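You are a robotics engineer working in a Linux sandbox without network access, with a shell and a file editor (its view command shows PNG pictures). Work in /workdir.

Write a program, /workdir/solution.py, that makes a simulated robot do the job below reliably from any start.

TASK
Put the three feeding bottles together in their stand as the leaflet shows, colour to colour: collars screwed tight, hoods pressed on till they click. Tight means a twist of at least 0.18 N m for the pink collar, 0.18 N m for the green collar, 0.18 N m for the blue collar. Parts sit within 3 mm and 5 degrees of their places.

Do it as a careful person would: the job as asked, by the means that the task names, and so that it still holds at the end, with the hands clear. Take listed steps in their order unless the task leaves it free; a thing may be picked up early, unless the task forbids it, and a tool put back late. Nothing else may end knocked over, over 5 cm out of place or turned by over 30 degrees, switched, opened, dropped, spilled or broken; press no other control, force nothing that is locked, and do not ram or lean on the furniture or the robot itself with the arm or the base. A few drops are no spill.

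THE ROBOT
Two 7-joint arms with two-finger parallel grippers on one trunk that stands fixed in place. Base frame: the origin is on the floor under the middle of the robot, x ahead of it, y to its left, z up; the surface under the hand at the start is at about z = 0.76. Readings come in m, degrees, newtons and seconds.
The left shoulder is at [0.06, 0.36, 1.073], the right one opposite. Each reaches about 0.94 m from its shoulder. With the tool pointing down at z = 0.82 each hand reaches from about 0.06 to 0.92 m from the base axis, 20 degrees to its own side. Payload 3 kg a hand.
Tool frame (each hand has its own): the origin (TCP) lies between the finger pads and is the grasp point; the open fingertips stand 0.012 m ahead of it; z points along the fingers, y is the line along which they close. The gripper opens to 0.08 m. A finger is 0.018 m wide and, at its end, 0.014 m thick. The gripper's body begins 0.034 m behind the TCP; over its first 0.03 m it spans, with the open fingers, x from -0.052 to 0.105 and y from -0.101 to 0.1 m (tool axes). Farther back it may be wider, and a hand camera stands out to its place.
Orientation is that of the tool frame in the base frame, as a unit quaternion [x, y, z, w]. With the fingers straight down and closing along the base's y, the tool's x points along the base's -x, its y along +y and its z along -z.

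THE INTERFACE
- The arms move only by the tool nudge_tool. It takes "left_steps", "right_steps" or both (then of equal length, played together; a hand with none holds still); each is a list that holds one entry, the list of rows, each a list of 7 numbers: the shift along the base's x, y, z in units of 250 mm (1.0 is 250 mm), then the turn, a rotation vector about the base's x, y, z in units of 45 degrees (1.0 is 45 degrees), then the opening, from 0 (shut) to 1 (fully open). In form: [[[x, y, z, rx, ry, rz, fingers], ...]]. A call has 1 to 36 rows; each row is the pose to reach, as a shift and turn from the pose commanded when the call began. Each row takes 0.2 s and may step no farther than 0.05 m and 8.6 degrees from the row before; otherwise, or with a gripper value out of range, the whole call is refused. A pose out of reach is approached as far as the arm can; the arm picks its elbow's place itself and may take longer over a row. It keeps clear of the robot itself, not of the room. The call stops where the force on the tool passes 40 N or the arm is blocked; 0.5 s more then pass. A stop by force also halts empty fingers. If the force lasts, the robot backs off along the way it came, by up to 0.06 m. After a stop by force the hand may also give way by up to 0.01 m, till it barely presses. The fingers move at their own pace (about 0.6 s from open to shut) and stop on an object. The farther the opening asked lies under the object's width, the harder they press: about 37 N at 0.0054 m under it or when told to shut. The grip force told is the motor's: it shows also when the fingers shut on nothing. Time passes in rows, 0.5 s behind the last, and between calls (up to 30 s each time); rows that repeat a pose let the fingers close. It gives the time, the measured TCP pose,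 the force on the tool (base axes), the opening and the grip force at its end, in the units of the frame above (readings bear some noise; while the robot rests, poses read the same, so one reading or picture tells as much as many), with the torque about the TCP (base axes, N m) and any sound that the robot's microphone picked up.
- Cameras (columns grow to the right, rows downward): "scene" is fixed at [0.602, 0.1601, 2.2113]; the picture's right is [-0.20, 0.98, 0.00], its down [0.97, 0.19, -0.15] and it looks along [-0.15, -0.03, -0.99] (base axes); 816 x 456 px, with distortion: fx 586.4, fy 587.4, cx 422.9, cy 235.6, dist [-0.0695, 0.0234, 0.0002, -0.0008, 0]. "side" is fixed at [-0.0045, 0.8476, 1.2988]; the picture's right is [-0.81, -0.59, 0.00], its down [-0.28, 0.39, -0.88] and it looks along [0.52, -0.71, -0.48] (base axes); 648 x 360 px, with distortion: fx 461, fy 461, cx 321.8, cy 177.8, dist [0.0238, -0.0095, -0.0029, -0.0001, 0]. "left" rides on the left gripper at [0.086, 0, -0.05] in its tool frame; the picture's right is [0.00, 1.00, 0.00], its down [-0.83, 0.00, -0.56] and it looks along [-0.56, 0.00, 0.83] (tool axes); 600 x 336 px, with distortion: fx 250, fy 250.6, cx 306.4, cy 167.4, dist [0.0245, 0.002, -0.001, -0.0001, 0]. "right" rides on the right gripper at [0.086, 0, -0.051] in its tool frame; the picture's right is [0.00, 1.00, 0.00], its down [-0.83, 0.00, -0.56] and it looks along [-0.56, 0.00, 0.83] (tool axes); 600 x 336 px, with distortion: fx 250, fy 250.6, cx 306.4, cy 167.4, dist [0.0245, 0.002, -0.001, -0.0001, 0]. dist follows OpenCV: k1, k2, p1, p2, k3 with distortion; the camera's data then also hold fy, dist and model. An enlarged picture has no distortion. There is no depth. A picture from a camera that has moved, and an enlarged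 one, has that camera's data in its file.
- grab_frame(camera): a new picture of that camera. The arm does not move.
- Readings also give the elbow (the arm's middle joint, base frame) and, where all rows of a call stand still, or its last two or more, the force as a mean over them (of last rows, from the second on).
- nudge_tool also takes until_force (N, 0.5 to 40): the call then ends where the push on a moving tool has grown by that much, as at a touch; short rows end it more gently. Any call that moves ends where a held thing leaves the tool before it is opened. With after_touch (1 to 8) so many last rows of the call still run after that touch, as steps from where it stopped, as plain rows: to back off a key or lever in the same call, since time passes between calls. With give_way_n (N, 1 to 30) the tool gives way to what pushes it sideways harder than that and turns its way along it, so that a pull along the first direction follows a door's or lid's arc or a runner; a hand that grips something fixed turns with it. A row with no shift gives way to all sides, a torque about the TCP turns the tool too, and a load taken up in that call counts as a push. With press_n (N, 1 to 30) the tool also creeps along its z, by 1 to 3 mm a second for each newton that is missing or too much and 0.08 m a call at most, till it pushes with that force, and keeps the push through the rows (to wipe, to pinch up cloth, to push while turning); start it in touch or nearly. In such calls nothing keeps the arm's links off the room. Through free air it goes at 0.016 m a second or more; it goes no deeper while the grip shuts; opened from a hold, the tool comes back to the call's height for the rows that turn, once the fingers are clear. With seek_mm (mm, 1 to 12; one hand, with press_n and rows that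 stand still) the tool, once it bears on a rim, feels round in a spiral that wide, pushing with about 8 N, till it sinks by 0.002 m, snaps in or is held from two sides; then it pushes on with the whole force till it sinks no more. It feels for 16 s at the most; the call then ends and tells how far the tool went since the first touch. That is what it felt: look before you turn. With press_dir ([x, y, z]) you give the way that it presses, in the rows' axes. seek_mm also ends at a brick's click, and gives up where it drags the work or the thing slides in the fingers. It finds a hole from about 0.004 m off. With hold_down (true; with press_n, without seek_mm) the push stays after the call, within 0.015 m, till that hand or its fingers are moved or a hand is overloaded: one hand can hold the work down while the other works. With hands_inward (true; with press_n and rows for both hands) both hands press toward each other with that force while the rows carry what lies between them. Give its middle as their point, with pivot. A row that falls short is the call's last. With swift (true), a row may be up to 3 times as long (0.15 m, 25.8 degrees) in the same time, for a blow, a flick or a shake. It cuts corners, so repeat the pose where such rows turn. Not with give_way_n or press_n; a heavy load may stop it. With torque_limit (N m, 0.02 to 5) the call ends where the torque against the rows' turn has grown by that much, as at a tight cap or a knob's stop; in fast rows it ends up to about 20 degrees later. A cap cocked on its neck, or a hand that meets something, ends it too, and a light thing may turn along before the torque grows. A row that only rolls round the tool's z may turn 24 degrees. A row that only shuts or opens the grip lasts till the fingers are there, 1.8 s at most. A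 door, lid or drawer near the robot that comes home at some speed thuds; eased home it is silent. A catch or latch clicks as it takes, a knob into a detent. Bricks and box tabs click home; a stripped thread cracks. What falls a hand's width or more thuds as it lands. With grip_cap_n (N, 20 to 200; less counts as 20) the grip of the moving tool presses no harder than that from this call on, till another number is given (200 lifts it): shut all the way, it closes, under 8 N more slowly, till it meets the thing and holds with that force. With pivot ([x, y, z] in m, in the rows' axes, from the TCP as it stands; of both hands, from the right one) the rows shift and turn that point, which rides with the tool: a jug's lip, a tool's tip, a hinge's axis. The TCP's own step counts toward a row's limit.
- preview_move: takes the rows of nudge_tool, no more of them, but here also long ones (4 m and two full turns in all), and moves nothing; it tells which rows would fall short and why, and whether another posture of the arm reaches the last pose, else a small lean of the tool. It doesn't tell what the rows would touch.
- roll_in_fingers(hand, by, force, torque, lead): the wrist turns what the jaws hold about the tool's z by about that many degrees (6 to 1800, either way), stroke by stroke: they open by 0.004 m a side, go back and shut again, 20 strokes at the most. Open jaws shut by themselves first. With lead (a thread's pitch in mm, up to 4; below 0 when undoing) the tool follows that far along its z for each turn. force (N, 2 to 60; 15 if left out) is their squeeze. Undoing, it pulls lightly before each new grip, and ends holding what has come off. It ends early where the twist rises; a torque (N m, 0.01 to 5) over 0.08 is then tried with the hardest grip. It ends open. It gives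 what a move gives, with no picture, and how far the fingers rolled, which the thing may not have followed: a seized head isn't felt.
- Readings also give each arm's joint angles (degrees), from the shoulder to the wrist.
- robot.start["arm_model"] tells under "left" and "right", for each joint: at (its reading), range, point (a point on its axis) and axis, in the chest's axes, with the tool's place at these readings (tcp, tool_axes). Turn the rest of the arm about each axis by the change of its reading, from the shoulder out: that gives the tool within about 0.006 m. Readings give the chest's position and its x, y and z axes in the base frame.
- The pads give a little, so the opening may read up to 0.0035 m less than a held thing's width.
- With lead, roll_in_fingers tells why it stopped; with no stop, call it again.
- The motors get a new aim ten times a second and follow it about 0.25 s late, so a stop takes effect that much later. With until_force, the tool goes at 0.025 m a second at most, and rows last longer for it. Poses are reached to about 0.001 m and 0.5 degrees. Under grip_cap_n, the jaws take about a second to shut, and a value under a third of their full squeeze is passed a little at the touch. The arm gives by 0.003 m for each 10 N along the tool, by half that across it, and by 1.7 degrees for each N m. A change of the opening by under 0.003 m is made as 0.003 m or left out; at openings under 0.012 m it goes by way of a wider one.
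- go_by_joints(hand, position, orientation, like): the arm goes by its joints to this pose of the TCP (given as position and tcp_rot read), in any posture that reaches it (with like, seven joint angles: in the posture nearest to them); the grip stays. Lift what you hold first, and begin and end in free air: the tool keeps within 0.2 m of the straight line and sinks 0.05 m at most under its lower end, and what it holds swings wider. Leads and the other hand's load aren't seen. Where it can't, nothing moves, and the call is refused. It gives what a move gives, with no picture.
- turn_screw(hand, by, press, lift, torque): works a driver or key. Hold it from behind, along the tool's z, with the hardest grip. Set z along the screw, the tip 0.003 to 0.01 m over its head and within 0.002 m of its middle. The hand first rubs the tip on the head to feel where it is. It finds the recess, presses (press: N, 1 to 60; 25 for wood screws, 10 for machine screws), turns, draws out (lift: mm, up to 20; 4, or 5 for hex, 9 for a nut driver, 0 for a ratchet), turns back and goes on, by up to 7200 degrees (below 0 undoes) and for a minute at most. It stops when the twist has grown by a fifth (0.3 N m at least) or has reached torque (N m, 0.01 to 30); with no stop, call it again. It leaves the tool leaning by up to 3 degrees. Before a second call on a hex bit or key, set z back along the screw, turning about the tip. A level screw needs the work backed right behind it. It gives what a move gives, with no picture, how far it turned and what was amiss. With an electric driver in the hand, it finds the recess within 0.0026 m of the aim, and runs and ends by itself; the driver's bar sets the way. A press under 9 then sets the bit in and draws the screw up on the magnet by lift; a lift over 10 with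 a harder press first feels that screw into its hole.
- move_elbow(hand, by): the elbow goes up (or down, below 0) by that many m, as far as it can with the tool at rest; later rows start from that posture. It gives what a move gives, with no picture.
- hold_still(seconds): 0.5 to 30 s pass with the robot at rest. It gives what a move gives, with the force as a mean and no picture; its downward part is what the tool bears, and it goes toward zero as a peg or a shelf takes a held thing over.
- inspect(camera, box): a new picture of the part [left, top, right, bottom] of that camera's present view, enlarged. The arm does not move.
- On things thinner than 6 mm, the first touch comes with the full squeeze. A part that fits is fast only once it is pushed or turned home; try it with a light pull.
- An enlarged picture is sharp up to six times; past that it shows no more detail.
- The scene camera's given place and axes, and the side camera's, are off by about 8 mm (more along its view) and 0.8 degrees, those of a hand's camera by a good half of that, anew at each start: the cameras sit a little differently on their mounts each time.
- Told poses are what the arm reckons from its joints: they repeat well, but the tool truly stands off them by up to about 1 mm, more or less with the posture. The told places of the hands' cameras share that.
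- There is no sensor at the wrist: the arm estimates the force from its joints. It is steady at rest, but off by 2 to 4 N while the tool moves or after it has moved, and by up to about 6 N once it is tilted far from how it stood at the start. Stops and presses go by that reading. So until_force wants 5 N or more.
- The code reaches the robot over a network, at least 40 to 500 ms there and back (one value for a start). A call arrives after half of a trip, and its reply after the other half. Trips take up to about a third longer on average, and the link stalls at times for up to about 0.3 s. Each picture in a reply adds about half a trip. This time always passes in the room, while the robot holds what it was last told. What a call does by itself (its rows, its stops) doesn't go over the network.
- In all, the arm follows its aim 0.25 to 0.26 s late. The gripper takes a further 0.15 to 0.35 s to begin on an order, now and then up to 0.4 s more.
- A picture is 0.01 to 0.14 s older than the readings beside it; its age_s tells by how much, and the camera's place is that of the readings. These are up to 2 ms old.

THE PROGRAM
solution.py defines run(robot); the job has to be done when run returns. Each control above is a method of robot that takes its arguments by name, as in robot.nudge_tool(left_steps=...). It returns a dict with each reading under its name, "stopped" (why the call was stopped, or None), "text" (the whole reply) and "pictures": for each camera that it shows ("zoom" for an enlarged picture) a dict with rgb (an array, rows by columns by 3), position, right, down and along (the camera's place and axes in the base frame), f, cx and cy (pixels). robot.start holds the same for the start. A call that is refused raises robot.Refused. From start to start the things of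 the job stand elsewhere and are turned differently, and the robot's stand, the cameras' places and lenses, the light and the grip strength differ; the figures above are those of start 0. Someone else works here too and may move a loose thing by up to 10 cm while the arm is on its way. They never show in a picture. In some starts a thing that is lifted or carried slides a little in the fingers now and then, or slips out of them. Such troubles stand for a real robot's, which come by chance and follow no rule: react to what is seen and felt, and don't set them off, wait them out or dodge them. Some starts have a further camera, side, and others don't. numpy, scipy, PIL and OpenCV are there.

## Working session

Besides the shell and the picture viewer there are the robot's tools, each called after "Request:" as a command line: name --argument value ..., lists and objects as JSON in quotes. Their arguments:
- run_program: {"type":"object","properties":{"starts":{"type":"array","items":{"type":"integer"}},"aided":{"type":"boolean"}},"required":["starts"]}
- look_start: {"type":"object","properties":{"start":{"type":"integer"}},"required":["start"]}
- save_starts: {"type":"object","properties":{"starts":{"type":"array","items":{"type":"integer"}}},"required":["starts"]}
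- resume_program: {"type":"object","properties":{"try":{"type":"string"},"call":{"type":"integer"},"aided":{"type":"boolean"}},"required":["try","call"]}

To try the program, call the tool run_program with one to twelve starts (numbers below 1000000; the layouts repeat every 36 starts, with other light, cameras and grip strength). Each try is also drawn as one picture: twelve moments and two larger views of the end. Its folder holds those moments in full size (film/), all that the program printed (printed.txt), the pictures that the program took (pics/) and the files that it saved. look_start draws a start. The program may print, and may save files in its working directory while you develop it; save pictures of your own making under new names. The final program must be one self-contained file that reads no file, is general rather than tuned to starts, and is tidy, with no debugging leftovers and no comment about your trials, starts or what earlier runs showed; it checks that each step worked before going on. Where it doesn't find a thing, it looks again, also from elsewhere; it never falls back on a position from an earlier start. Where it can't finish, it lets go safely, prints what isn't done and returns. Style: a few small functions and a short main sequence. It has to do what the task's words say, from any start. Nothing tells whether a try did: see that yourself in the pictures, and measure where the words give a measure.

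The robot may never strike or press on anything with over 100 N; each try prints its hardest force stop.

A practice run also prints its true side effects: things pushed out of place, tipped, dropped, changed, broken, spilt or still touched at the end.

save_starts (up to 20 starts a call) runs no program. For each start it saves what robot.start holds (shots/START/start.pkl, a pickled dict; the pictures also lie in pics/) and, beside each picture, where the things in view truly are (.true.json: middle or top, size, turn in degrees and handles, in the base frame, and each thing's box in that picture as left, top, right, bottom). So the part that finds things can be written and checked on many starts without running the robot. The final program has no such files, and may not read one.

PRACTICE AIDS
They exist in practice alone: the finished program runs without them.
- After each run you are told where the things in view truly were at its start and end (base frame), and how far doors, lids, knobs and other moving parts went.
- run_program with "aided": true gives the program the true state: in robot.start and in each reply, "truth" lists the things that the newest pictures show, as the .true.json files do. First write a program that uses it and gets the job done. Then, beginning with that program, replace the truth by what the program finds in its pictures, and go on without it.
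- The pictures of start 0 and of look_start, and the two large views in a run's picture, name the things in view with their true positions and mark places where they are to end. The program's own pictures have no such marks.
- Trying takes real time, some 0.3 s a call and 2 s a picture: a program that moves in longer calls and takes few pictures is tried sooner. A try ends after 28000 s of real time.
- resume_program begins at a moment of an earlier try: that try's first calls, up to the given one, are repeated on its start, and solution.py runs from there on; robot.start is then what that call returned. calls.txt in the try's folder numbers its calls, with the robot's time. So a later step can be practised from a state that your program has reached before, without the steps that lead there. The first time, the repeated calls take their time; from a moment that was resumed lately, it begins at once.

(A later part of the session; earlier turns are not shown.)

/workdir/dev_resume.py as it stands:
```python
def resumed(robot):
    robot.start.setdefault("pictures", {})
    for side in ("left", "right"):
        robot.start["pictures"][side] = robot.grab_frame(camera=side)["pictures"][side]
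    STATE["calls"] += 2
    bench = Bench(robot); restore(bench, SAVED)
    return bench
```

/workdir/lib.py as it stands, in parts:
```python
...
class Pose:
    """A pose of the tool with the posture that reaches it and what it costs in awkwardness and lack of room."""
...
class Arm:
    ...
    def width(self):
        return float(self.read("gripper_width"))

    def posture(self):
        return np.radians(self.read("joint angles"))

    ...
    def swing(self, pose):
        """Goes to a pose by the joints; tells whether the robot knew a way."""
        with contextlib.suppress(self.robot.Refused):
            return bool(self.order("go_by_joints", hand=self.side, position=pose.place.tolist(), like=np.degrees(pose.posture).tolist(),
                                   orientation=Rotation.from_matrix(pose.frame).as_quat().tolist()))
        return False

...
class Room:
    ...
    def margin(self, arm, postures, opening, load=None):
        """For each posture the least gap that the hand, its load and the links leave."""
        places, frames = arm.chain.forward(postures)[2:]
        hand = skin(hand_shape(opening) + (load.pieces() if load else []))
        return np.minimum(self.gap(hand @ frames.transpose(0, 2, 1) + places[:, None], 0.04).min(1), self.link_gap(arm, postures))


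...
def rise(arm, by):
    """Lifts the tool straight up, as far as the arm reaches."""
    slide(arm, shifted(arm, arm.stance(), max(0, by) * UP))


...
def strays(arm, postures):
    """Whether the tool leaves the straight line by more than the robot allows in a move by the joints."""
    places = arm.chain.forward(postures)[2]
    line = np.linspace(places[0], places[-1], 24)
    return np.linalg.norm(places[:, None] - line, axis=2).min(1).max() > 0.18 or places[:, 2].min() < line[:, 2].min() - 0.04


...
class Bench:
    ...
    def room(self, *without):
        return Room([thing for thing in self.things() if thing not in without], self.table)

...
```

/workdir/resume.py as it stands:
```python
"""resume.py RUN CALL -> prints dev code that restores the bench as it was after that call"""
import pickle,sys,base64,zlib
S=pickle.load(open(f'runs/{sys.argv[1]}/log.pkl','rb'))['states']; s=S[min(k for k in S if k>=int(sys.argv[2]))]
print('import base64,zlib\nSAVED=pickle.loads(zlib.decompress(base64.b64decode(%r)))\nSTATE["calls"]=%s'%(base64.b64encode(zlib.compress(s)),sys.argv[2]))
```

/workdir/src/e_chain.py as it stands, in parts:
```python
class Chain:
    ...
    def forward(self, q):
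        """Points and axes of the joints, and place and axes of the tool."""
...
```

```bash
cd /workdir && cat src/i_plan.py src/j_skills.py
```

```text
@dataclass(frozen=True)
class Handling:
    """How a kind of part is gripped and where it belongs (m and N)."""
    tips: float  # the lowest height on the part to which the fingers may reach
    opening: float  # of the jaws before and after the grip
    width: float  # that the jaws read when they hold it
    squeeze: float
    seat: float  # height of its foot over the table when it is in place
    clear: float  # how far over that it is free of what it goes into
    enough: float  # how far over that it may stop and still have gone in
    drop: float = 0.0  # how far over its place it is let go


HANDLING = {"bottle": Handling(0.1, 0.062, 0.039, 30, 0.01, 0.022, 0.012),
            "tube": Handling(0.0885, 0.054, 0.0375, 20, 0.025, 0.1, 0.025, 0.013),
            "teat": Handling(0.01, 0.046, 0.021, 20, 0.122, 0.005, 0.003),
            "collar": Handling(0.0125, 0.064, 0.0455, 200, 0.1135, 0.053, 0.0095),
            "hood": Handling(0.013, 0.07, 0.0525, 200, 0.125, 0.041, 0.0055)}
LEANS = (0, 15, -15, 30, -30, 40, -40, 50, -50, 60, -60, 70, -70, 80, -80, 90, -90)
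YAWS = range(0, 360, 15)
SEAT = TABLE + HANDLING["collar"].seat
PITCH = 0.003
GRIP = 0.0255
TWIST_STROKE = 30
TIGHT = 0.35


def slant_cost(frames):
    """Cost of leaning the hand, forward or (far more) sideways."""
    return 2 * np.arccos(np.clip(-frames[:, 2, 2], -1, 1)) ** 2 + 15 * frames[:, 2, 1] ** 2


def grips(arm, room, part, leans, steep=0.7):
    """For each lean of the hand against the part's axis, the best pose that grips the part."""
    how, aims = HANDLING[part.kind], np.array(list(itertools.product(YAWS, leans)))
    frames = part.frame @ np.array([pointing(*aim) for aim in aims])
    aims, frames = aims[-frames[:, 2, 2] > steep], frames[-frames[:, 2, 2] > steep]
    if not len(aims):
        return {}
    heights = how.tips + 0.008 * np.cos(np.radians(aims[:, 1:])) + 0.009 * np.abs(np.sin(np.radians(aims[:, 1:])))
    places = part.at(heights) - 0.004 * frames[:, :, 2]
    fingertips = places[:, 2] + (frames[:, 2] @ np.vstack(hand_shape(how.opening)[:2]).T).min(1)
    places[:, 2] += np.clip(TABLE + 0.0045 - fingertips, 0, 0.004)
    poses = ranked(arm, room, places, frames, how.opening, slant_cost(frames), max(0.06, how.clear + 0.03))
    return {aims[pose.number, 1]: pose for pose in poses[::-1]}


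def stem_grips(arm, room, tube):
    """Poses that grip a lying tube by its stem; jaws that stand askew turn it as they shut."""
    poses = []
    for skew, opening, heights in ((0, 0.026, (0.058, 0.045, 0.032, 0.02)), (30, 0.036, (0.048, 0.035, 0.022)), (55, 0.054, (0.036, 0.028))):
        aims = np.array(list(itertools.product({skew, -skew, 180 + skew, 180 - skew}, (0, 20, -20, 35, -35), heights, (0.005, 0.009))))
        frames = np.array([pointing(azimuth(tube.frame[:, 2]) + yaw, tilt) for yaw, tilt in aims[:, :2]])
        costs = slant_cost(frames) + skew / 15 + 30 * (0.058 - aims[:, 2]) + 400 * (aims[:, 3] - 0.005)
        poses += ranked(arm, room, tube.at(aims[:, 2:3]) - aims[:, 3:] * frames[:, :, 2], frames, opening, costs, 0.06)[:1]
    return poses


def destination(bench, part, colour):
    """The part as it is to stand on a stack."""
    return replace(part, place=np.append(bench.stacks[colour][-1].middle()[:2], TABLE + HANDLING[part.kind].seat), frame=np.eye(3))


def any_ways(bench, part, room):
    """Ways (cost, arm, grip) to take a part at all, such that it can be set upright if it should be; the best first."""
    ways = [(pose.cost, arm, pose) for arm in bench.arms for pose in grips(arm, room, part, LEANS).values()]
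    if part.kind == "tube":
        ways += [(pose.cost, arm, pose) for arm in bench.arms for pose in stem_grips(arm, room, part)]
    elif part.lean() > 30:
        ways = [(cost + resting_slant(part.within(pose.place, pose.frame), pose.opening)[0] / 2, arm, pose) for cost, arm, pose in ways]
    return sorted(ways, key=lambda way: way[0])


def direct_ways(bench, part, colour):
    """Ways (cost, arm, grip) to take a part such that the same hand can put it on a stack, the best first."""
    goal, ways = destination(bench, part, colour), []
    goal.place = goal.place + HANDLING[part.kind].drop * UP
    here, there = bench.room(part), bench.room(part, *bench.stacks[colour])
    for arm in bench.arms if part.kind == "tube" or part.lean() < 30 else ():
        picks = grips(arm, here, part, LEANS)
        seats = grips(arm, there, goal, list(picks), 0.3) if picks else {}
        ways += [(picks[lean].cost + seat.cost, arm, picks[lean]) for lean, seat in seats.items()]
    return sorted(ways, key=lambda way: way[0])


def foreseen(bench, kind):
    """The bench as it will be when the parts of a kind are put on."""
    later = copy.copy(bench)
    later.loose = [part for part in bench.loose if KINDS.index(part.kind) >= KINDS.index(kind)]
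    later.stacks = {colour: stack + [seated(k, stack) for k in KINDS[len(stack) - 1:KINDS.index(kind) + 1]] for colour, stack in bench.stacks.items()}
    return later


def standing_poses(bench, arm, colour):
    """Poses in which the arm's load stands in its place on a stack, the best first."""
    how, level = HANDLING[arm.load.kind], pointing(0)
    frames = np.array([turn(np.radians(yaw) * UP) @ aligning(level @ arm.load.frame[:, 2], UP) @ level for yaw in YAWS])
    places = destination(bench, arm.load, colour).place + how.drop * UP - frames @ arm.load.place
    return ranked(arm, bench.room(*bench.stacks[colour]), places, frames, how.opening, slant_cost(frames), how.clear + 0.03)


def open_spots(bench, radius, keep_off):
    """Places on the table with room round them and so far from the stand's middle, those within easy reach of both arms first."""
    free = np.uint8(bench.open_table() & (np.linalg.norm(GRID - bench.rings()[1].place[:2], axis=2) > keep_off))
    free = cv2.erode(free * ~bench.doubted, np.ones((11, 11))) * (sum(footprint(thing, free.shape, CORNER) for thing in bench.things()) == 0)
    room = cv2.distanceTransform(np.uint8(free), cv2.DIST_L2, 5) * CELL
    scores = (room > radius + 0.008) * (1 + np.minimum(room, radius + 0.04) - 0.15 * np.linalg.norm(GRID - [0.42, 0.1], axis=2))
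    while scores.max() > 0:
        row, column = np.unravel_index(scores.argmax(), scores.shape)
        yield GRID[row, column]
        cv2.circle(scores, (int(column), int(row)), 12, 0, -1)


def settled(part):
    """The part as it will come to rest on the table."""
    lean = min(RESTS[part.kind], key=lambda rest: abs(rest - part.lean()))
    rest, = resting(part.kind, part.colour, [lean], [azimuth(part.frame[:, 2])])
    return replace(rest, place=rest.place + part.middle() * LEVEL)


def resting_slant(load, opening, most=70):
    """Cost, lean and height of the hand as it best sets a load down: upright if that can be, else lying."""
    options, rests, play = [], RESTS[load.kind], 7 if load.kind == "bottle" else 20
    for tilt in range(-most, most + 1):
        part, hand = load.placed(np.zeros(3), pointing(0, tilt)), np.vstack(hand_shape(opening)) @ pointing(0, tilt)[2]
        low = np.vstack(part.pieces())[:, 2].min() - 0.001
        drop = max(0, 0.006 + low - hand.min())
        misfit = min(((part.lean() - rest) / play) ** 2 + (rest - rests[0]) / 9 for rest in rests)
        options.append((misfit + 200 * drop + abs(tilt) / 400, tilt, TABLE + drop - low))
    return min(options)


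def resting_poses(bench, arm, most):
    """Ways (cost, pose) to lay the arm's load down, with the hand leant so far at most, where it will be easy to take."""
    load, opening, options = arm.load, min(0.08, arm.width() + 0.018), []
    _, tilt, z = resting_slant(load, opening, most)
    frames, rest = np.array([pointing(yaw, tilt) for yaw in range(0, 360, 45)]), settled(load.placed(np.zeros(3), pointing(0, tilt)))
    radius, lies = np.linalg.norm((np.vstack(rest.pieces()) - rest.middle())[:, :2], axis=1).max(), rest.lean() > 30
    later, colour = foreseen(bench, load.kind), load.colour if load.colour in COLOURS else bench.rings()[1].colour
    for spot in itertools.islice(open_spots(bench, radius, 0.13 if load.kind == "hood" else 0), 10):
        poses = ranked(arm, bench.room(), np.c_[spot - (frames @ load.middle())[:, :2], np.full(8, z)], frames, opening, rise=0.06)
        for pose in poses[:6 if lies else 1]:
            ways = direct_ways(later, settled(load.placed(pose.place, pose.frame)), colour)
            options.append((0.3 * pose.cost + (ways[0][0] if ways else 20), pose))
        if options and min(cost for cost, _ in options) < (3.3 if lies else 0.9):
            break
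    return options


def screw_stroke(bench, colour):
    """The arm, first pose and angle of the best stroke for turning a collar."""
    room, collar, options = bench.room(*bench.stacks[colour]), bench.stacks[colour][-1], []
    for arm in bench.arms:
        for pose in grips(arm, room, replace(collar, frame=np.eye(3)), [0]).values():
            postures = np.tile(pose.posture, (20, 1))
            postures[:, 6] = (arm.chain.low[6] + arm.chain.high[6]) / 2 + arm.inward * np.radians(np.arange(-142.5, 150, 15))
            frames, margins = arm.chain.forward(postures)[3], room.margin(arm, postures, pose.opening)
            for first, count in itertools.product(range(16), (4, 6, 8, 11)):
                if first + count < 20 and margins[first:first + count + 1].min() > 0.003:
                    cost = pose.cost - count / 4 - 100 * min(0.012, margins[first:first + count + 1].min()) + abs(first + count / 2 - 9.5) / 20
                    options.append((cost, arm, replace(pose, frame=pointing(azimuth(-frames[first, :, 0])), posture=postures[first]), 15 * count))
    if not options:
        raise Trouble(f"no hand can turn the {collar}")
    return min(options, key=lambda option: option[0])[1:]


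def side_holds(bench, room, helper, colour):
    """Poses in which a hand, slanting in clear of the neighbours, holds a bottle by its body."""
    middle, bottle = bench.rings()[1], bench.stacks[colour][1]
    row, end = middle.frame[:, 0], (bench.stacks[colour][0].place - middle.place) @ middle.frame[:, 0] / 0.086
    yaws = azimuth(row) + np.array(YAWS)
    aims = [(yaw, tilt) for yaw in yaws for tilt in (50, 55) if abs(heading(yaw) @ row) < 0.1 or end * heading(yaw) @ row < -0.1]
    places = [bottle.at(0.0665 + 0.0016 * (tilt - 50)) - 0.012 * heading(yaw) for yaw, tilt in aims]
    frames = [pointing(*aim) for aim in aims]
    return [pose for swivel in (0, -0.5, -0.8, -1.1) for pose in ranked(helper, room, places, frames, 0.072, rise=0.12, swivel=swivel)]


def tightening_way(bench, colour, *without):
    """The best way (cost, helper, hold, arm, grip) for one hand to hold a bottle while the other twists its collar."""
    room, ways = bench.room(*without, *(part for stack in bench.stacks.values() for part in stack[1:])), []
    places, frames = [bench.stacks[colour][-1].at(GRIP)] * len(YAWS), [bench.rings()[1].frame @ pointing(yaw) for yaw in YAWS]
    for helper, arm in itertools.permutations(bench.arms):
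        holds = side_holds(bench, room, helper, colour)
        for grip in ranked(arm, room, places, frames, HANDLING["collar"].opening, rise=0.1):
            if not arm.chain.low[6] + 0.1 < grip.posture[6] + arm.inward * np.radians(TWIST_STROKE) < arm.chain.high[6] - 0.1:
                continue
            low, high = balls(arm, np.array([grip.posture, drawn_back(arm, grip).posture]))[:, None]
            for hold in holds:
                facing = np.degrees(np.angle(complex(*grip.frame[:2, 0]) / complex(*hold.frame[:2, 2]))) - TWIST_STROKE / 2
                if abs(facing) < 31:
                    others = balls(helper, hold.posture[None])
                    gap = min(apart(low[:, :6], others)[0], apart(low, others[:, :6])[0], apart(high, others)[0] + 0.01)
                    ways += [(hold.cost + grip.cost + abs(facing) / 50 + 0.02 / gap, helper, hold, arm, grip)] if gap > 0.003 else []
    room = bench.room(*without)
    for cost, helper, hold, arm, grip in sorted(ways, key=lambda way: way[0])[:25]:
        moves = (helper, hold, helper.keep_off), (arm, grip, balls(helper, hold.posture[None]))
        if all(route(hand, room, others, hand.home, drawn_back(hand, pose))[1] <= 0 for hand, pose, others in moves):
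            return cost, helper, hold, arm, grip
    return (np.inf,)
def pick(bench, arm, part, grip):
    """Takes a loose part, following it by eye on the way down."""
    bench.go(arm, shifted(arm, grip, 0.2 * UP))
    wide = bench.confirm(arm)
    arm.jaws(grip.opening)
    arm.glide(grip.place + 0.055 * UP, grip.frame)
    close, lies = arm.look(part), 30 < part.lean() < 150 or np.vstack(part.pieces())[:, 2].min() > TABLE + 0.004
    seen, = fit(fit([part], [wide, close], FLOATS if lies else SLIDES), [close], reach=0.005)
    if seen.match < 0.35:
        raise Trouble(f"the {part} is not seen where it was")
    spin = seen.frame @ part.frame.T
    place, frame = spin @ (grip.place - part.place) + seen.place, turn(Rotation.from_matrix(spin).as_rotvec() * UP) @ grip.frame
    arm.glide(place + 0.04 * UP, frame)
    if arm.glide(place, frame, pace=0.005, until_force=10)["stopped"]:
        raise Trouble(f"the fingers met something at the {part}")
    arm.jaws(0, grip_cap_n=HANDLING[part.kind].squeeze)
    if arm.width() < 0.004:
        raise Trouble(f"the fingers missed the {part}")
    arm.hold(seen)
    bench.loose.remove(part)
    rise(arm, 0.03)
    if arm.swings:
        arm.check_load(arm.look())


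def let_go(arm, opening):
    """Opens the jaws and gives the load as it was let go."""
    part, arm.load = arm.held(), None
    arm.jaws(opening)
    return part


def lay_down(bench, arm):
    """Puts the load on an open spot of the table."""
    options = resting_poses(bench, arm, 70) or resting_poses(bench, arm, 30)
    if not options:
        raise Trouble(f"there is no room to put the {arm.load} down")
    pose = min(options, key=lambda option: option[0])[1]
    bench.go(arm, shifted(arm, pose, 0.065 * UP))
    planned = arm.held()
    arm.check_load(bench.confirm(arm))
    if abs(arm.held().lean() - planned.lean()) > 15:
        raise Trouble(f"the {arm.load} has swung in the fingers")
    arm.glide(pose.place + 0.035 * UP, pose.frame)
    arm.touch(pose.place)
    part = settled(let_go(arm, pose.opening))
    rise(arm, 0.06)
    bench.loose += fit([part], [arm.look(part)], reach=0.015)
    rise(arm, 0.14)


def empty_hands(bench):
    for arm in bench.arms:
        if arm.load:
            lay_down(bench, arm)


def take_anyhow(bench, part):
    """Takes a part by whatever grip there is room for; a neighbour that hems it in is set aside first."""
    empty_hands(bench)
    ways = any_ways(bench, part, bench.room(part))
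    if not ways or ways[0][0] > 6:
        for neighbour in sorted(bench.loose, key=lambda other: np.linalg.norm(other.middle() - part.middle()))[1:5]:
            freed, moves = any_ways(bench, part, bench.room(part, neighbour)), any_ways(bench, neighbour, bench.room(neighbour))
            if freed and moves and (not ways or max(freed[0][0], moves[0][0]) < ways[0][0] - 2):
                pick(bench, moves[0][1], neighbour, moves[0][2])
                lay_down(bench, moves[0][1])
                ways = any_ways(bench, part, bench.room(part))
                break
    if not ways:
        raise Trouble(f"no hand can get at the {part}")
    pick(bench, ways[0][1], part, ways[0][2])
    return ways[0][1]


def make_room(bench):
    """Sets aside the parts that bottles in the stand would hem in."""
    for part in list(bench.loose):
        if part.kind != "bottle" and part in bench.loose:
            later = any_ways(bench, part, foreseen(bench, part.kind).room(part))
            if not later or later[0][0] > 3.5:
                bottles = [other for other in bench.loose if other.kind == "bottle"]
                early = any_ways(bench, part, bench.room(part, *bottles))
                if early and (not later or early[0][0] < later[0][0] - 1.5):
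                    lay_down(bench, take_anyhow(bench, part))


def fetch(bench, kind, colour):
    """Gets a part into a hand such that it can go on a stack, and gives that arm."""
    for _ in range(4):
        arm = next((arm for arm in bench.arms if arm.load), None)
        if not arm:
            parts = [part for part in bench.loose if suits(part, kind, colour)]
            if not parts:
                raise Trouble(f"no {kind} for the {colour} bottle is to be seen")
            ways = [(*way, part) for part in parts for way in direct_ways(bench, part, colour)[:1] if way[0] < 5]
            if ways:
                _, arm, grip, part = min(ways, key=lambda way: way[0])
                pick(bench, arm, part, grip)
            else:
                arm = take_anyhow(bench, min(parts, key=lambda part: min((way[0] for way in any_ways(bench, part, bench.room(part))), default=99)))
        well_held = suits(arm.load, kind, colour) and arm.width() > 0.6 * HANDLING[kind].width and (kind == "tube" or not arm.swings)
        if well_held and any(pose.cost < 6 for pose in standing_poses(bench, arm, colour)):
            return arm
        lay_down(bench, arm)
    raise Trouble(f"the {kind} cannot be held as the {colour} bottle needs it")


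def note_top(bench, colour, view):
    """Sees exactly where the top of a stack is."""
    stack = bench.stacks[colour]
    known = [landmark_of(stack)] if stack[1:] else bench.rings()
    seen = fit(known, [view if stack[1:] else view.hiding(bench.stacked())], reach=0.005)
    if seen[0].match < 0.4:
        raise Trouble(f"the {stack[-1]} is not seen where it was")
    if stack[1:]:
        stack[-1] = replace(stack[-1], place=stack[-1].place + seen[0].place - known[0].place)
    else:
        bench.note_stand(seen)


def line_up(bench, arm, colour):
    """Brings the load, upright, just over a stack."""
    how, poses = HANDLING[arm.load.kind], standing_poses(bench, arm, colour)
    if not poses:
        raise Trouble(f"the {arm.load} cannot be brought to the {colour} bottle")
    bench.go(arm, shifted(arm, poses[0], (how.clear + 0.035) * UP))
    bench.confirm(arm)
    for _ in range(4):
        view = arm.look(arm.held(), *(bench.rings() if arm.load.kind == "bottle" else [landmark_of(bench.stacks[colour])]))
        if arm.load.kind != "tube":
            note_top(bench, colour, view)
        if not arm.check_load(view) or arm.held().lean() > 15:
            break
        frame = aligning(arm.held().frame[:, 2], UP) @ arm.pose()[1]
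        place = destination(bench, arm.load, colour).place - frame @ arm.load.place
        if np.linalg.norm((place - arm.pose()[0]) * LEVEL) < 0.005:
            return arm.glide(place + (how.clear + 0.008) * UP, frame)
        arm.glide(place + (how.clear + 0.025) * UP, frame)
    raise Trouble(f"the {arm.load} does not stay put in the fingers")


def excess(arm):
    """How far the load stands over its seat."""
    return arm.held().place[2] - TABLE - HANDLING[arm.load.kind].seat


def lower(arm):
    """Lowers the load till it is in its place, or for a collar on its thread; where it catches, it is felt in."""
    kind, how = arm.load.kind, HANDLING[arm.load.kind]
    arm.touch(arm.pose()[0] - (excess(arm) - (how.drop or -0.003)) * UP)
    if excess(arm) > how.enough:
        arm.check_load(arm.look(arm.held()))
    if excess(arm) > how.enough and kind == "collar":
        for angle in (-20, 20):
            arm.press(12, angle)
    if excess(arm) > how.enough and kind not in TINTS:
        arm.press(10, seek_mm=5)
    if excess(arm) > how.enough:
        raise Trouble(f"the {arm.load} does not go home")


def snap(arm, ring):
    """Presses the hood in hand down till it clicks, keeping it over the ring's middle."""
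    for force in (24, 27, 30, 30):
        arm.press(force, rows=10, shift=(ring.place - arm.held().place) * LEVEL, torque_limit=2)
        if arm.clicked:
            return
    raise Trouble(f"the {arm.load} did not click")


def verify(bench, arm, colour):
    """Looks at the part last put on a stack."""
    stack = bench.stacks[colour]
    landmark = landmark_of(stack)
    top = np.append(landmark.place[:2], np.vstack(landmark.pieces())[:, 2].max())
    aims = np.array(list(itertools.product(YAWS, (0, 0.04, 0.08))))
    places = [top + 0.08 * UP - back * heading(yaw) for yaw, back in aims]
    for pose in ranked(arm, bench.room(), places, [pointing(yaw) for yaw in aims[:, 0]], arm.opening, 10 * aims[:, 1])[:1]:
        bench.go(arm, pose)
    seen, = fit([landmark], [arm.look(landmark)])
    shift = seen.place - landmark.place
    if seen.match < 0.4 or np.linalg.norm(shift) > 0.005:
        doubtful = stack.pop() if stack[-1].kind in TINTS else stack[-1]
        raise Trouble(f"the {doubtful} does not sit right over the {stack[0]}")
    stack[-1] = replace(stack[-1], place=stack[-1].place + shift)


def add(kind, bench, colour):
    """Puts the next part on a stack."""
    arm = fetch(bench, kind, colour)
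    line_up(bench, arm, colour)
    lower(arm)
    stack = bench.stacks[colour]
    if kind == "hood":
        snap(arm, stack[0])
    part = let_go(arm, HANDLING[kind].opening)
    stack.append(destination(bench, part, colour) if kind not in ("collar", "hood") else seated(kind, stack))
    if kind == "collar":
        stack[-1].place[2] = part.place[2]
    bench.built.pop(colour, None)
    rise(arm, 0.08)
    if kind != "collar":
        verify(bench, arm, colour)


def straighten(bench, colour):
    """Sets a bottle upright that leans in its ring."""
    stack, bottle = bench.stacks[colour], bench.leaning[colour]
    height = max(0.108, np.vstack([piece for part in stack for piece in part.pieces()])[:, 2].max() - TABLE - 0.042)
    room, frames = bench.room(*stack), [bottle.frame @ pointing(yaw) for yaw in YAWS]
    ways = [(pose.cost, arm, pose) for arm in bench.arms for pose in ranked(arm, room, [bottle.at(height)] * len(YAWS), frames, 0.072, rise=0.1)]
    if not ways:
        raise Trouble(f"no hand can get at the {bottle}")
    _, arm, grip = min(ways, key=lambda way: way[0])
    bench.go(arm, shifted(arm, grip, 0.1 * bottle.frame[:, 2]))
    arm.jaws(grip.opening)
    arm.touch(grip.place)
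    arm.jaws(0, grip_cap_n=30)
    arm.glide(seated("bottle", stack).at(height + 0.001), aligning(bottle.frame[:, 2], UP) @ grip.frame, pace=0.004, until_force=20)
    arm.jaws(grip.opening)
    rise(arm, 0.1)
```

```bash
cd /workdir && cat src/k_screw.py src/m_main.py; cat mk.sh build.sh fk.sh sh.sh dev_stop.py dev_log.py; tail -40 runs/032_start51/trace.txt | cut -c1-260
```

```text
def take_collar(arm, collar, frame):
    """Shuts the jaws on the collar's upper step; their width tells if it stands higher or lower than was thought."""
    for _ in range(7):
        arm.glide(collar.at(GRIP), frame)
        arm.jaws(0, grip_cap_n=HANDLING["collar"].squeeze)
        if 0.043 < arm.width() < 0.0495:
            return
        collar.place[2] = max(SEAT, collar.place[2] + np.interp(arm.width(), (0.03, 0.043, 0.0495), (-0.004, -0.001, 0.0015)))
        arm.jaws(HANDLING["collar"].opening)
    raise Trouble(f"the fingers get no hold on the {collar}")


def release_collar(arm, turn_back):
    arm.jaws(HANDLING["collar"].opening)
    arm.nudge(0.002 * UP, turn_back * UP, rows=1 + int(turn_back / 22))


def run_down(bench, colour):
    """Runs a collar down its thread with one hand, pushing so that the bottle does not turn along."""
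    empty_hands(bench)
    arm, start, angle = screw_stroke(bench, colour)
    collar, spare = bench.stacks[colour][-1], 0
    bench.go(arm, shifted(arm, start, 0.08 * UP))
    bench.confirm(arm)
    arm.jaws(start.opening)
    arm.glide(collar.at(GRIP + 0.004), start.frame)
    for _ in range(2000 // angle):
        take_collar(arm, collar, start.frame)
        arm.press(20, -angle, rows=angle // 15, torque_limit=1.0)
        place, frame = arm.pose()
        swept = np.degrees(Rotation.from_matrix(frame @ start.frame.T).magnitude())
        spare = spare + swept if collar.place[2] < SEAT + 0.001 else 0
        collar.place[2] = max(SEAT, min(collar.place[2] - PITCH * swept / 360, place[2] - GRIP + 0.0032))
        release_collar(arm, swept if spare < 300 else 0)
        if spare >= 300:
            collar.worked = 1
            return rise(arm, 0.08)
    raise Trouble(f"the {collar} does not screw down")


def clear_lane(bench, colour):
    """Sets aside a part that lies where a hand has to go to hold a bottle, and gives the best way to tighten its collar."""
    cost, *way = tightening_way(bench, colour)
    for part in sorted(bench.loose, key=lambda part: np.linalg.norm(part.place - bench.stacks[colour][0].place))[:2]:
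        if cost > 3 and tightening_way(bench, colour, part)[0] < cost - 1:
            lay_down(bench, take_anyhow(bench, part))
            cost, *way = tightening_way(bench, colour)
    if not way:
        raise Trouble(f"no hand can hold the {colour} bottle")
    return way


def hold_bottle(bench, helper, hold, bottle):
    """Comes down beside a bottle, goes in and grips its body."""
    bench.go(helper, drawn_back(helper, hold))
    bench.confirm(helper)
    helper.jaws(hold.opening)
    helper.glide(hold.place - 0.04 * hold.frame[:, 2], hold.frame)
    if helper.glide(hold.place, hold.frame, pace=0.005, until_force=12)["stopped"]:
        raise Trouble(f"the hand met something at the {bottle}")
    helper.jaws(0, grip_cap_n=200)
    if helper.width() < 0.045:
        raise Trouble(f"the fingers get no hold on the {bottle}")


def twist(arm, helper):
    """Turns the gripped collar till it resists, lets it go, and gives the twist that both arms felt (N m)."""
    arm.press(25, rows=4, torque_limit=2)
    if not arm.press(25, -TWIST_STROKE, rows=TWIST_STROKE // 2, torque_limit=0.45)["stopped"]:
        release_collar(arm, TWIST_STROKE)
        return 0.0
    arm.press(25, rows=4, torque_limit=2)
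    arm.press(25, -3.5, torque_limit=2)
    loaded = arm.read("wrist_torque")[2] - helper.read("wrist_torque")[2]
    release_collar(arm, 0)
    return (loaded - arm.read("wrist_torque")[2] + helper.read("wrist_torque")[2]) / 2


def tighten(bench, colour):
    """Twists a collar tight while the other hand holds the bottle."""
    empty_hands(bench)
    helper, hold, arm, grip = clear_lane(bench, colour)
    collar = bench.stacks[colour][-1]
    hold_bottle(bench, helper, hold, bench.stacks[colour][1])
    travel(arm, helper, bench.room(), drawn_back(arm, grip))
    arm.jaws(grip.opening)
    arm.glide(collar.at(GRIP + 0.03), grip.frame)
    for _ in range(25):
        take_collar(arm, collar, grip.frame)
        felt = twist(arm, helper)
        if felt > TIGHT:
            break
    withdraw(bench)
    if felt <= TIGHT or collar.place[2] > SEAT + 0.0025:
        raise Trouble(f"the {collar} does not get tight on its seat")
    collar.worked = 2
    print(f"The {collar} is tight at {felt:.2f} N m.")


def back_off(arm):
    """Takes a hand up out of the work; it lets go of all but a load."""
    if arm.opening == 0 and not arm.load:
        arm.jaws(arm.width() + 0.018)
    place, frame = arm.pose()
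    if place[2] < 1.0 + 0.03 * bool(arm.load):
        slide(arm, shifted(arm, arm.stance(), 0.04 * (UP if arm.load else -frame[:, 2])))
        rise(arm, 0.1)


def withdraw(bench):
    """Takes the hands, the upper one first, to their homes."""
    for arm in sorted(bench.arms, key=lambda arm: -arm.pose()[0][2]):
        back_off(arm)
        bench.park(arm)
STEPS = {"place in its ring": partial(add, "bottle"), "vent tube": partial(add, "tube"), "teat": partial(add, "teat"),
         "collar": partial(add, "collar"), "screwed-down collar": run_down, "tight collar": tighten, "hood": partial(add, "hood")}


def recover(bench):
    """Frees the hands, takes them out of the work and looks at the table anew."""
    for arm in bench.arms:
        if arm.load:
            with contextlib.suppress(Trouble):
                back_off(arm)
                lay_down(bench, arm)
    withdraw(bench)
    bench.survey()
    empty_hands(bench)


def next_job(bench):
    """Stage and colour of the earliest step that is left and has not failed too often."""
    jobs = zip(map(bench.stage, COLOURS), COLOURS)
    return min((job for job in jobs if job[0] < len(STEPS) and bench.troubles[job] < 6), default=None)


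def work(bench):
    """Does the leaflet's steps in their order, each for all three bottles, going by what is seen to be done."""
    if not bench.busy and bench.troubles[None] < 4:
        make_room(bench)
    while job := next_job(bench):
        bench.turn_to(job)
        list(STEPS.values())[job[0]](bench, job[1])


def run(robot):
    bench = Bench(robot)
    for _ in range(30):
        try:
            recover(bench)
            if leaning := [colour for colour in bench.leaning if bench.troubles[colour] < 3]:
                bench.troubles[leaning[0]] += 1
                straighten(bench, leaning[0])
            elif next_job(bench):
                work(bench)
            else:
                break
        except (Trouble, robot.Refused) as trouble:
            print(f"Trouble: {trouble}.")
            bench.troubles[bench.busy] += 1
            bench.turn_to(bench.busy)
    for step in (withdraw, empty_hands, withdraw):
        with contextlib.suppress(Trouble, robot.Refused):
            step(bench)
    for colour in COLOURS:
        for name in list(STEPS)[bench.stage(colour):][:1]:
            print(f"Not done: the {colour} bottle lacks its {name} and all that comes after.")
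#!/bin/sh
# mk.sh [RUN CALL]: dev build; with RUN CALL resumes there and runs dev_stop.py
./build.sh lib.py
if [ -n "$1" ]; then (cat lib.py dev_log.py; python3 resume.py $1 $2; cat dev_resume.py dev_stop.py) > solution.py; else cat lib.py dev_log.py > solution.py; fi
python3 -c "import solution"
#!/bin/sh
# concatenates src/*.py into $1
python3 - "$1" <<'PY'
import glob,sys
open(sys.argv[1],'w').write('\n\n\n'.join(open(f).read().strip('\n') for f in sorted(glob.glob('/workdir/src/*.py')))+'\n')
PY
#!/bin/sh
# fk.sh layouts... (T=1 for tightening only)
export OMP_NUM_THREADS=1 OPENBLAS_NUM_THREADS=1
printf '%s\n' "$@" | xargs -P2 -n3 python3 fake.py 2>&1 | sed "s/'work', //; s/, 'travel'//; s/'//g"
#!/bin/sh
# sh.sh RUN from to [width]: trace between two call numbers, compact
awk -v a=$2 -v b=$3 '$1>=a && $1<=b' runs/$1/trace.txt | sed 's/stopped in row \([0-9]*\).*as was asked/STOP/; s/ q \[.*//; s/fit //; s/moved //; s/turned/t/; s/match/m/; s/, /,/g; s/Tz [-0-9.]* *[-0-9.]* w/w/' | grep -v " look \| park \| go " | tr -s ' ' | cut -d' ' -f2,4- | cut -c1-${4:-140}
def dev_run(robot):
    bench = resumed(robot); arm = bench.arms[0]
    bench.park(arm)
    print(*[l[:170] for l in TRACE],sep="\n"); TRACE.clear()
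    bench.turn_to((0,"green")); add("bottle", bench, "green"); add("bottle", bench, "pink")
    for c in COLOURS: add("tube", bench, c)


import pickle, time, traceback, sys
LOG, TRACE, STATE = [], [], {}
def _plain(x):
    if isinstance(x, Thing): return dict(vars(x))
    return x
def _state(b):
    return dict(table=b.table, fixtures=[_plain(t) for t in b.fixtures], loose=[_plain(t) for t in b.loose], stacks={c: [_plain(t) for t in s] for c, s in b.stacks.items()},
                mounts=[a.mount.copy() for a in b.arms], woods=[a.wood for a in b.arms], loads=[_plain(a.load) for a in b.arms], swings=[a.swings for a in b.arms], openings=[a.opening for a in b.arms])
def say(*a):
    b = STATE["bench"]; TRACE.append("%4d %6.1f " % (STATE.get("calls", 0), b.arms[0].readings["clock"]) + " ".join(str(np.round(x, 4).tolist()) if isinstance(x, (np.ndarray, float)) else str(x) for x in a))
_init = Bench.__init__
def init(self, robot):
    _init(self, robot); STATE["bench"] = self
Bench.__init__ = init
_look = Arm.look
def look(self, *things):
    v = _look(self, *things); STATE["calls"] = STATE.get("calls", 0) + 1
    LOG.append(dict(side=self.side, pose=self.pose(), q=self.posture(), width=self.width(), load=_plain(self.load), state=_state(STATE["bench"]), call=STATE["calls"],
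                    things=[_plain(t) for t in things], who=sys._getframe(1).f_code.co_name, truth=STATE.pop("truth", None)))
    say("look", len(LOG) - 1, self.side, LOG[-1]["who"]); return v
Arm.look = look
_order = Arm.order
def order(self, control, **kw):
    try:
        return _order(self, control, **kw)
    except self.robot.Refused as e:
        say("REFUSED", str(e)[:100], kw.get("position"), np.round(kw.get("like", 0)).tolist()); STATE["calls"] = STATE.get("calls", 0) - 1
        raise
    finally:
        r = self.readings; STATE["calls"] = STATE.get("calls", 0) + 1
        STATE.setdefault("states", {})[STATE["calls"]] = pickle.dumps(_state(STATE["bench"]))
        f = sys._getframe(1)
        while f.f_code.co_name in ("nudge", "glide", "swing", "travel", "<genexpr>", "slide"): f = f.f_back
        say(" ", self.side[0], f.f_code.co_name, {k: v for k, v in kw.items() if k in ("press_n", "seek_mm", "torque_limit")} or "", self.read("position"), "F", self.read("contact_force"), "Tz", float(self.read("wrist_torque")[2]), float(STATE["bench"].other(self).read("wrist_torque")[2]) if "press_n" in kw else "", "w", self.width(),
            (r["stopped"] or "")[:90], *[l[:150] for l in r["text"].split("\n") if "heard" in l or "seek" in l or "short" in l], "q", self.read("joint angles").round().astype(int).tolist())
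Arm.order = order
_fit = fit
def fit(things, views, freedom=SLIDES, reach=0.008, mount=None):
    out = _fit(things, views, freedom, reach, mount); who = sys._getframe(1).f_code.co_name
    if who not in ("find", "find_stand"):
        say("   fit", who, things[0], "moved", ((out[0].middle() - things[0].middle()) * 1000).round(1), "turned %.1f" % np.degrees(np.arccos(np.clip(out[0].frame[:, 2] @ things[0].frame[:, 2], -1, 1))), "match %.2f" % out[0].match, out[0].middle())
    return out
def _traced(fn):
    def inner(*a, **k):
        say("==", fn.__name__, *[str(x) if not isinstance(x, (Pose, Arm)) else ("cost %.1f open %.3f" % (x.cost, x.opening) if isinstance(x, Pose) else x.side) for x in a if isinstance(x, (str, Thing, Arm, Pose))])
        try: return fn(*a, **k)
        except Trouble as t:
            if not getattr(t, "told", 0): say("!!", t); t.told = 1
            raise
    inner.__name__ = fn.__name__
    return inner
for _n in ("pick", "lay_down", "add", "run_down", "recover", "make_room", "line_up", "lower", "verify", "tighten", "hold_bottle", "straighten", "snap"): globals()[_n] = _traced(globals()[_n])
STEPS = {n: partial(add, *f.args) if isinstance(f, partial) else globals()[f.__name__] for n, f in STEPS.items()}
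def restore(b, s):
    T = lambda d: d and Thing(**{k: np.array(v) if isinstance(v, list) else v for k, v in d.items()})
    b.table = tuple(np.array(x) for x in s["table"]); b.fixtures = [T(d) for d in s["fixtures"]]; b.loose = [T(d) for d in s["loose"]]; b.stacks = {c: [T(d) for d in v] for c, v in s["stacks"].items()}
    for a, m, w, l, o in zip(b.arms, s["mounts"], s["woods"], s["loads"], s["openings"]): a.mount, a.wood, a.load, a.opening = np.array(m), np.float32(w), T(l), o
    for a, l in zip(b.arms, s.get('swings', (0, 0))): a.swings = l
_run = run
def run(robot):
    t0 = time.time()
    try:
        globals().get("dev_run", _run)(robot)
    except Exception:
        print(traceback.format_exc()[-400:])
    finally:
        b = STATE["bench"]
        pickle.dump(dict(log=LOG, things=[_plain(t) for t in b.things()], table=b.table, mounts=[a.mount for a in b.arms], states=STATE.get("states")), open("log.pkl", "wb"))
        open("trace.txt", "w").write("\n".join(TRACE) + "\n")
        print("real", round(time.time() - t0), "sim", b.arms[0].readings["clock"])
  78  128.9 REFUSED it found no way there; nothing moved [0.37, 0.5, 1.17] [-22.0, -34.0, 0.0, 135.0, -4.0, 88.0, -22.0]
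  78  128.9   l park  [0.3189, 0.3643, 0.9418] F [-1.4, -0.1, -0.5] Tz -0.09  w 0.0389  q [35, -26, -26, 162, 152, -26, -23]
  79  130.4   l rise  [0.319, 0.3644, 0.9453] F [-0.4, 0.9, -0.3] Tz -0.14  w 0.0389  q [36, -27, -26, 162, 152, -27, -23]
  80  132.0   l park  [0.3799, 0.3037, 0.9451] F [-1.6, 0.0, -0.3] Tz 0.03  w 0.0389  q [51, -13, -32, 150, 155, -25, -16]
  80  132.0 REFUSED it found no way there; nothing moved [0.37, 0.5, 1.17] [-22.0, -34.0, 0.0, 135.0, -4.0, 88.0, -22.0]
  80  132.0   l park  [0.3799, 0.3037, 0.9451] F [-1.6, 0.0, -0.3] Tz 0.03  w 0.0389  q [51, -13, -32, 150, 155, -25, -16]
  81  133.1   l rise  [0.3794, 0.3044, 0.9516] F [-2.3, 1.9, -0.7] Tz -0.16  w 0.0389  q [51, -14, -32, 150, 155, -26, -17]
  82  134.0   l park  [0.3935, 0.3034, 0.952] F [-0.9, 0.6, -0.7] Tz 0.06  w 0.0389  q [54, -12, -36, 147, 158, -26, -20]
  82  134.0 REFUSED it found no way there; nothing moved [0.5869239720791228, 0.34984929864417724, 1.23] [16.0, -26.0, -18.0, 138.0, 66.0, 32.0, -8.0]
  82  134.0   l park  [0.3935, 0.3034, 0.952] F [-0.9, 0.6, -0.7] Tz 0.06  w 0.0389  q [54, -12, -36, 147, 158, -26, -20]
  82  134.0 REFUSED it found no way there; nothing moved [0.48, 0.34984929864417724, 1.2] [16.0, -48.0, -18.0, 158.0, 56.0, 28.0, -2.0]
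  82  134.0   l park  [0.3935, 0.3034, 0.952] F [-0.9, 0.6, -0.7] Tz 0.06  w 0.0389  q [54, -12, -36, 147, 158, -26, -20]
  82  134.0 REFUSED it found no way there; nothing moved [0.48, 0.49984929864417726, 1.1721571827059787] [-16.0, -32.0, -18.0, 147.0, 63.0, 57.0, -24.0]
  82  134.0   l park  [0.3935, 0.3034, 0.952] F [-0.9, 0.6, -0.7] Tz 0.06  w 0.0389  q [54, -12, -36, 147, 158, -26, -20]
```

```bash
cd /workdir && ls runs | tail -40 | tr '\n' ' '; cat > t31.py <<'E'
import glob,re,sys
for f in sorted(glob.glob('runs/0[23]*/trace.txt')):
    prev={}
    for l in open(f):
        m=re.match(r'\s*(\d+)\s+([\d.]+)\s+([lr]) (\w+).*?\[([^\]]*)\] F.* q (\[.*\])',l)
        if not m: continue
        q=eval(m[6]); s=m[3]
        if s in prev and m[4] in('go','park','tighten'):
            p=prev[s]
            if min(p[5],q[5])<0 or max(abs(p[4]),abs(q[4]))>135 or max(p[3],q[3])>163: print(f[5:16],m[1],s,m[4],p,'->',q if q!=p else 'SAME')
        prev[s]=q
E
python3 t31.py | cut -c1-150 | uniq -f2 | head -70
```

```text
019_start1 019_start15 020_start1 021_start1 022_start1 023_start1 024_start1 025_start1 026_start1 027_start1 028_start0 028_start12 028_start14 028_start6 029_start36 029_start37 029_start38 029_start39 029_start40 029_start41 029_start42 029_start43 029_start44 029_start45 029_start46 029_start47 030_start48 030_start49 030_start50 030_start51 030_start52 030_start53 030_start54 030_start55 030_start56 030_start57 030_start58 030_start59 031_start51 032_start51 029_start36 451 l go [42, -23, -6, 134, 6, 40, -37] -> [95, 38, -44, 118, 111, -28, -48]
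029_start36 484 l park [94, 37, -43, 120, 106, -27, -45] -> [-22, -34, 0, 135, -4, 88, -22]
029_start37 571 r go [8, -36, 0, 136, 1, 90, 8] -> [107, 26, -56, 100, 146, -27, -108]
029_start37 572 r go [107, 26, -56, 100, 146, -27, -108] -> [112, 50, -59, 113, 122, -6, -62]
029_start37 596 r park [112, 50, -58, 113, 119, -7, -59] -> [106, 27, -52, 102, 139, -26, -99]
029_start37 597 r park [106, 27, -52, 102, 139, -26, -99] -> [8, -36, 0, 136, 1, 90, 8]
029_start38 881 r go [8, -36, 0, 136, 1, 90, 8] -> [94, 42, -41, 106, 114, -24, -58]
029_start38 914 r park [91, 41, -37, 106, 112, -26, -55] -> [8, -36, 0, 137, 1, 90, 8]
029_start40 122 l go [16, 21, 0, 102, 4, 77, 8] -> [-6, -28, 2, 164, 30, 36, 101]
029_start40 130 l go [-4, -28, 0, 164, 28, 35, 103] -> [11, -10, -1, 141, -16, 65, -31]
029_start42 175 l go [-2, -15, 1, 150, 0, 45, 43] -> [8, -27, -1, 165, -51, 31, -85]
029_start42 185 l go [7, -27, 0, 165, -50, 31, -86] -> [-2, 30, 1, 78, 24, 115, -149]
029_start45 269 l go [22, -21, 2, 138, 6, 75, 22] -> [32, -14, -46, 155, 155, -24, 17]
029_start45 279 l go [74, -6, -93, 155, 164, -13, 1] -> SAME
029_start45 282 l park [35, -18, -49, 155, 152, -27, 16] -> SAME
029_start45 285 l park [31, -22, -44, 153, 153, -33, 15] -> SAME
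029_start45 288 l park [17, -19, -34, 152, 164, -33, 2] -> SAME
029_start45 294 l park [16, -20, -33, 152, 163, -33, 3] -> SAME
029_start45 297 l park [16, -20, -32, 152, 163, -33, 3] -> SAME
029_start45 306 l park [16, -21, -32, 152, 163, -33, 3] -> SAME
029_start45 309 l park [16, -21, -31, 152, 162, -33, 4] -> SAME
029_start45 315 l park [13, -21, -30, 152, 164, -33, 2] -> SAME
029_start45 321 l park [13, -21, -29, 152, 164, -33, 3] -> SAME
029_start45 324 l park [13, -22, -29, 152, 164, -33, 3] -> SAME
029_start45 333 l park [12, -22, -28, 153, 163, -33, 4] -> SAME
029_start45 339 l park [12, -23, -28, 153, 163, -33, 4] -> SAME
029_start45 342 l park [12, -23, -28, 152, 163, -33, 4] -> SAME
029_start47 329 r go [41, -9, 3, 122, 19, 36, -55] -> [38, 4, 5, 157, 144, -26, -43]
029_start47 339 r go [34, 5, 11, 157, 143, -26, -42] -> SAME
029_start47 342 r park [31, 0, 11, 156, 150, -31, -53] -> SAME
029_start47 345 r park [-18, -8, 55, 154, 164, -33, -70] -> SAME
029_start47 348 r park [-18, -8, 54, 154, 164, -33, -71] -> SAME
029_start47 351 r park [-18, -8, 54, 154, 165, -33, -72] -> SAME
029_start47 354 r park [-15, -8, 51, 154, 164, -33, -71] -> SAME
029_start47 357 r park [-14, -9, 50, 154, 165, -33, -72] -> SAME
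029_start47 360 r park [-13, -9, 49, 154, 165, -33, -72] -> SAME
029_start47 363 r park [-12, -9, 49, 155, 165, -33, -72] -> SAME
029_start47 366 r park [-9, -10, 45, 155, 165, -32, -72] -> SAME
029_start47 372 r park [-8, -10, 44, 155, 165, -33, -72] -> SAME
029_start47 375 r park [-7, -10, 43, 155, 165, -33, -72] -> SAME
029_start47 378 r park [-5, -10, 41, 155, 165, -32, -72] -> SAME
029_start47 381 r park [-4, -10, 40, 155, 164, -33, -72] -> SAME
029_start47 384 r park [-4, -11, 40, 155, 165, -33, -72] -> SAME
029_start47 390 r park [-2, -11, 38, 156, 165, -32, -72] -> SAME
029_start47 393 r park [-2, -12, 37, 156, 165, -33, -73] -> SAME
029_start47 396 r park [-1, -12, 36, 156, 165, -33, -73] -> SAME
029_start47 402 r park [0, -12, 36, 156, 164, -33, -73] -> SAME
029_start47 405 r park [2, -13, 34, 156, 165, -32, -73] -> SAME
032_start51 80 l park [36, -27, -26, 162, 152, -27, -23] -> [51, -13, -32, 150, 155, -25, -16]
032_start51 80 l park [51, -13, -32, 150, 155, -25, -16] -> SAME
032_start51 82 l park [51, -14, -32, 150, 155, -26, -17] -> [54, -12, -36, 147, 158, -26, -20]
032_start51 82 l park [54, -12, -36, 147, 158, -26, -20] -> SAME
```

```bash
cd /workdir && cat > dev_stop.py <<'E'
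def dev_run(robot):
    bench = resumed(robot); arm = bench.arms[0]
    rise(arm, 0.1)
    a, b = arm.posture(), arm.home.posture
    path = np.linspace(a, b, 13)
    places, frames = arm.chain.forward(path)[2:]
    print(np.round(places, 3).tolist(), strays(arm, np.linspace(a, b, 30)))
    print(np.round(bench.room().margin(arm, path, arm.width(), arm.load), 3))
    for k in (12, 6, 3, 1, 12, 2, 12, 3, 12, 4, 12, 6, 12):
        ok = arm.swing(Pose(places[k], frames[k], path[k]))
        print(k, ok, np.round(np.degrees(arm.posture())).tolist(), np.round(np.degrees(path[k])).tolist())
        if ok and k == 12: break
E
./mk.sh 030_start51 76; cat dev_resume.py
```

```text
def resumed(robot):
    robot.start.setdefault("pictures", {})
    for side in ("left", "right"):
        robot.start["pictures"][side] = robot.grab_frame(camera=side)["pictures"][side]
    STATE["calls"] += 2
    bench = Bench(robot); restore(bench, SAVED)
    return bench
```

Request:
resume_program --try "030_start51" --call 76

```text
start 51: the program ran to its end; ended at 140 s after 13 calls; force stops 0; side effects: wh fb bottle green is still touched; picture: runs/033_start51/film.png
truly, at the start (base frame, m): bottle stand middle [0.396, 0.077, 0.776], turned 26.0 degrees; pink feeding bottle middle [0.482, 0.297, 0.817], turned -99.0 degrees; vent tube middle [0.285, 0.447, 0.775], turned -134.0 degrees; teat middle [0.304, -0.342, 0.782], turned 8.0 degrees; green feeding bottle middle [0.393, 0.279, 0.817], turned -76.0 degrees; vent tube middle [0.595, 0.496, 0.771], turned -69.0 degrees; teat middle [0.591, -0.26, 0.782], turned -174.0 degrees; blue feeding bottle middle [0.307, 0.269, 0.817], turned -147.0 degrees; vent tube middle [0.443, 0.45, 0.778], turned 36.0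 degrees; teat middle [0.452, -0.069, 0.782], turned 97.0 degrees; pink collar middle [0.519, -0.196, 0.769], turned -88.0 degrees; pink hood middle [0.439, -0.282, 0.785], turned 96.0 degrees; green collar middle [0.305, -0.171, 0.769], turned -74.0 degrees; green hood middle [0.561, -0.382, 0.785], turned 124.0 degrees; blue collar middle [0.357, -0.081, 0.769], turned -124.0 degrees; blue hood middle [0.282, -0.256, 0.785], turned -21.0 degrees
truly, at the end (base frame, m): bottle stand middle [0.396, 0.077, 0.776], turned 26.0 degrees; pink feeding bottle middle [0.482, 0.297, 0.817], turned -99.0 degrees; vent tube middle [0.285, 0.447, 0.775], turned -134.0 degrees; teat middle [0.304, -0.342, 0.782], turned 8.0 degrees; green feeding bottle middle [0.315, 0.5, 1.162], turned 105.0 degrees; vent tube middle [0.595, 0.496, 0.771], turned -69.0 degrees; teat middle [0.591, -0.26, 0.782], turned -174.0 degrees; blue feeding bottle middle [0.472, 0.114, 0.827], turned -164.0 degrees; vent tube middle [0.443, 0.45, 0.778], turned 36.0 degrees; teat middle [0.452, -0.069, 0.782], turned 97.0 degrees; pink collar middle [0.519, -0.196, 0.769], turned -88.0 degrees; pink hood middle [0.439, -0.282, 0.785], turned 96.0 degrees; green collar middle [0.305, -0.171, 0.769], turned -74.0 degrees; green hood middle [0.561, -0.382, 0.785], turned 124.0 degrees; blue collar middle [0.357, -0.081, 0.769], turned -124.0 degrees; blue hood middle [0.282, -0.256, 0.785], turned -21.0 degrees
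[[0.319, 0.365, 0.942], [0.388, 0.387, 0.968], [0.447, 0.401, 1.006], [0.493, 0.405, 1.052], [0.524, 0.401, 1.097], [0.541, 0.392, 1.135], [0.544, 0.381, 1.162], [0.535, 0.374, 1.176], [0.517, 0.375, 1.177], [0.491, 0.389, 1.172], [0.458, 0.416, 1.164], [0.417, 0.454, 1.162], [0.37, 0.5, 1.17]] True
[0.04 0.04 0.04 0.04 0.04 0.04 0.04 0.04 0.04 0.04 0.04 0.04 0.04]
12 False [35.0, -26.0, -26.0, 162.0, 152.0, -26.0, -23.0] [-22.0, -34.0, 0.0, 135.0, -4.0, 88.0, -22.0]
6 False [35.0, -26.0, -26.0, 162.0, 152.0, -26.0, -23.0] [7.0, -30.0, -13.0, 148.0, 74.0, 31.0, -22.0]
3 True [20.0, -28.0, -19.0, 155.0, 113.0, 3.0, -23.0] [21.0, -28.0, -20.0, 155.0, 113.0, 2.0, -23.0]
1 True [32.0, -28.0, -24.0, 160.0, 136.0, -17.0, -19.0] [31.0, -27.0, -24.0, 160.0, 139.0, -17.0, -23.0]
12 False [32.0, -28.0, -24.0, 160.0, 136.0, -17.0, -19.0] [-22.0, -34.0, 0.0, 135.0, -4.0, 88.0, -22.0]
2 True [25.0, -27.0, -22.0, 157.0, 127.0, -7.0, -23.0] [26.0, -27.0, -22.0, 157.0, 126.0, -7.0, -23.0]
12 False [25.0, -27.0, -22.0, 157.0, 127.0, -7.0, -23.0] [-22.0, -34.0, 0.0, 135.0, -4.0, 88.0, -22.0]
3 True [21.0, -28.0, -19.0, 155.0, 111.0, 2.0, -20.0] [21.0, -28.0, -20.0, 155.0, 113.0, 2.0, -23.0]
12 False [21.0, -28.0, -19.0, 155.0, 111.0, 2.0, -20.0] [-22.0, -34.0, 0.0, 135.0, -4.0, 88.0, -22.0]
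4 True [15.0, -29.0, -16.0, 153.0, 101.0, 13.0, -23.0] [16.0, -29.0, -18.0, 153.0, 100.0, 12.0, -23.0]
12 True [-22.0, -34.0, -0.0, 135.0, -4.0, 88.0, -21.0] [-22.0, -34.0, 0.0, 135.0, -4.0, 88.0, -22.0]
real 20 sim 139.7
```

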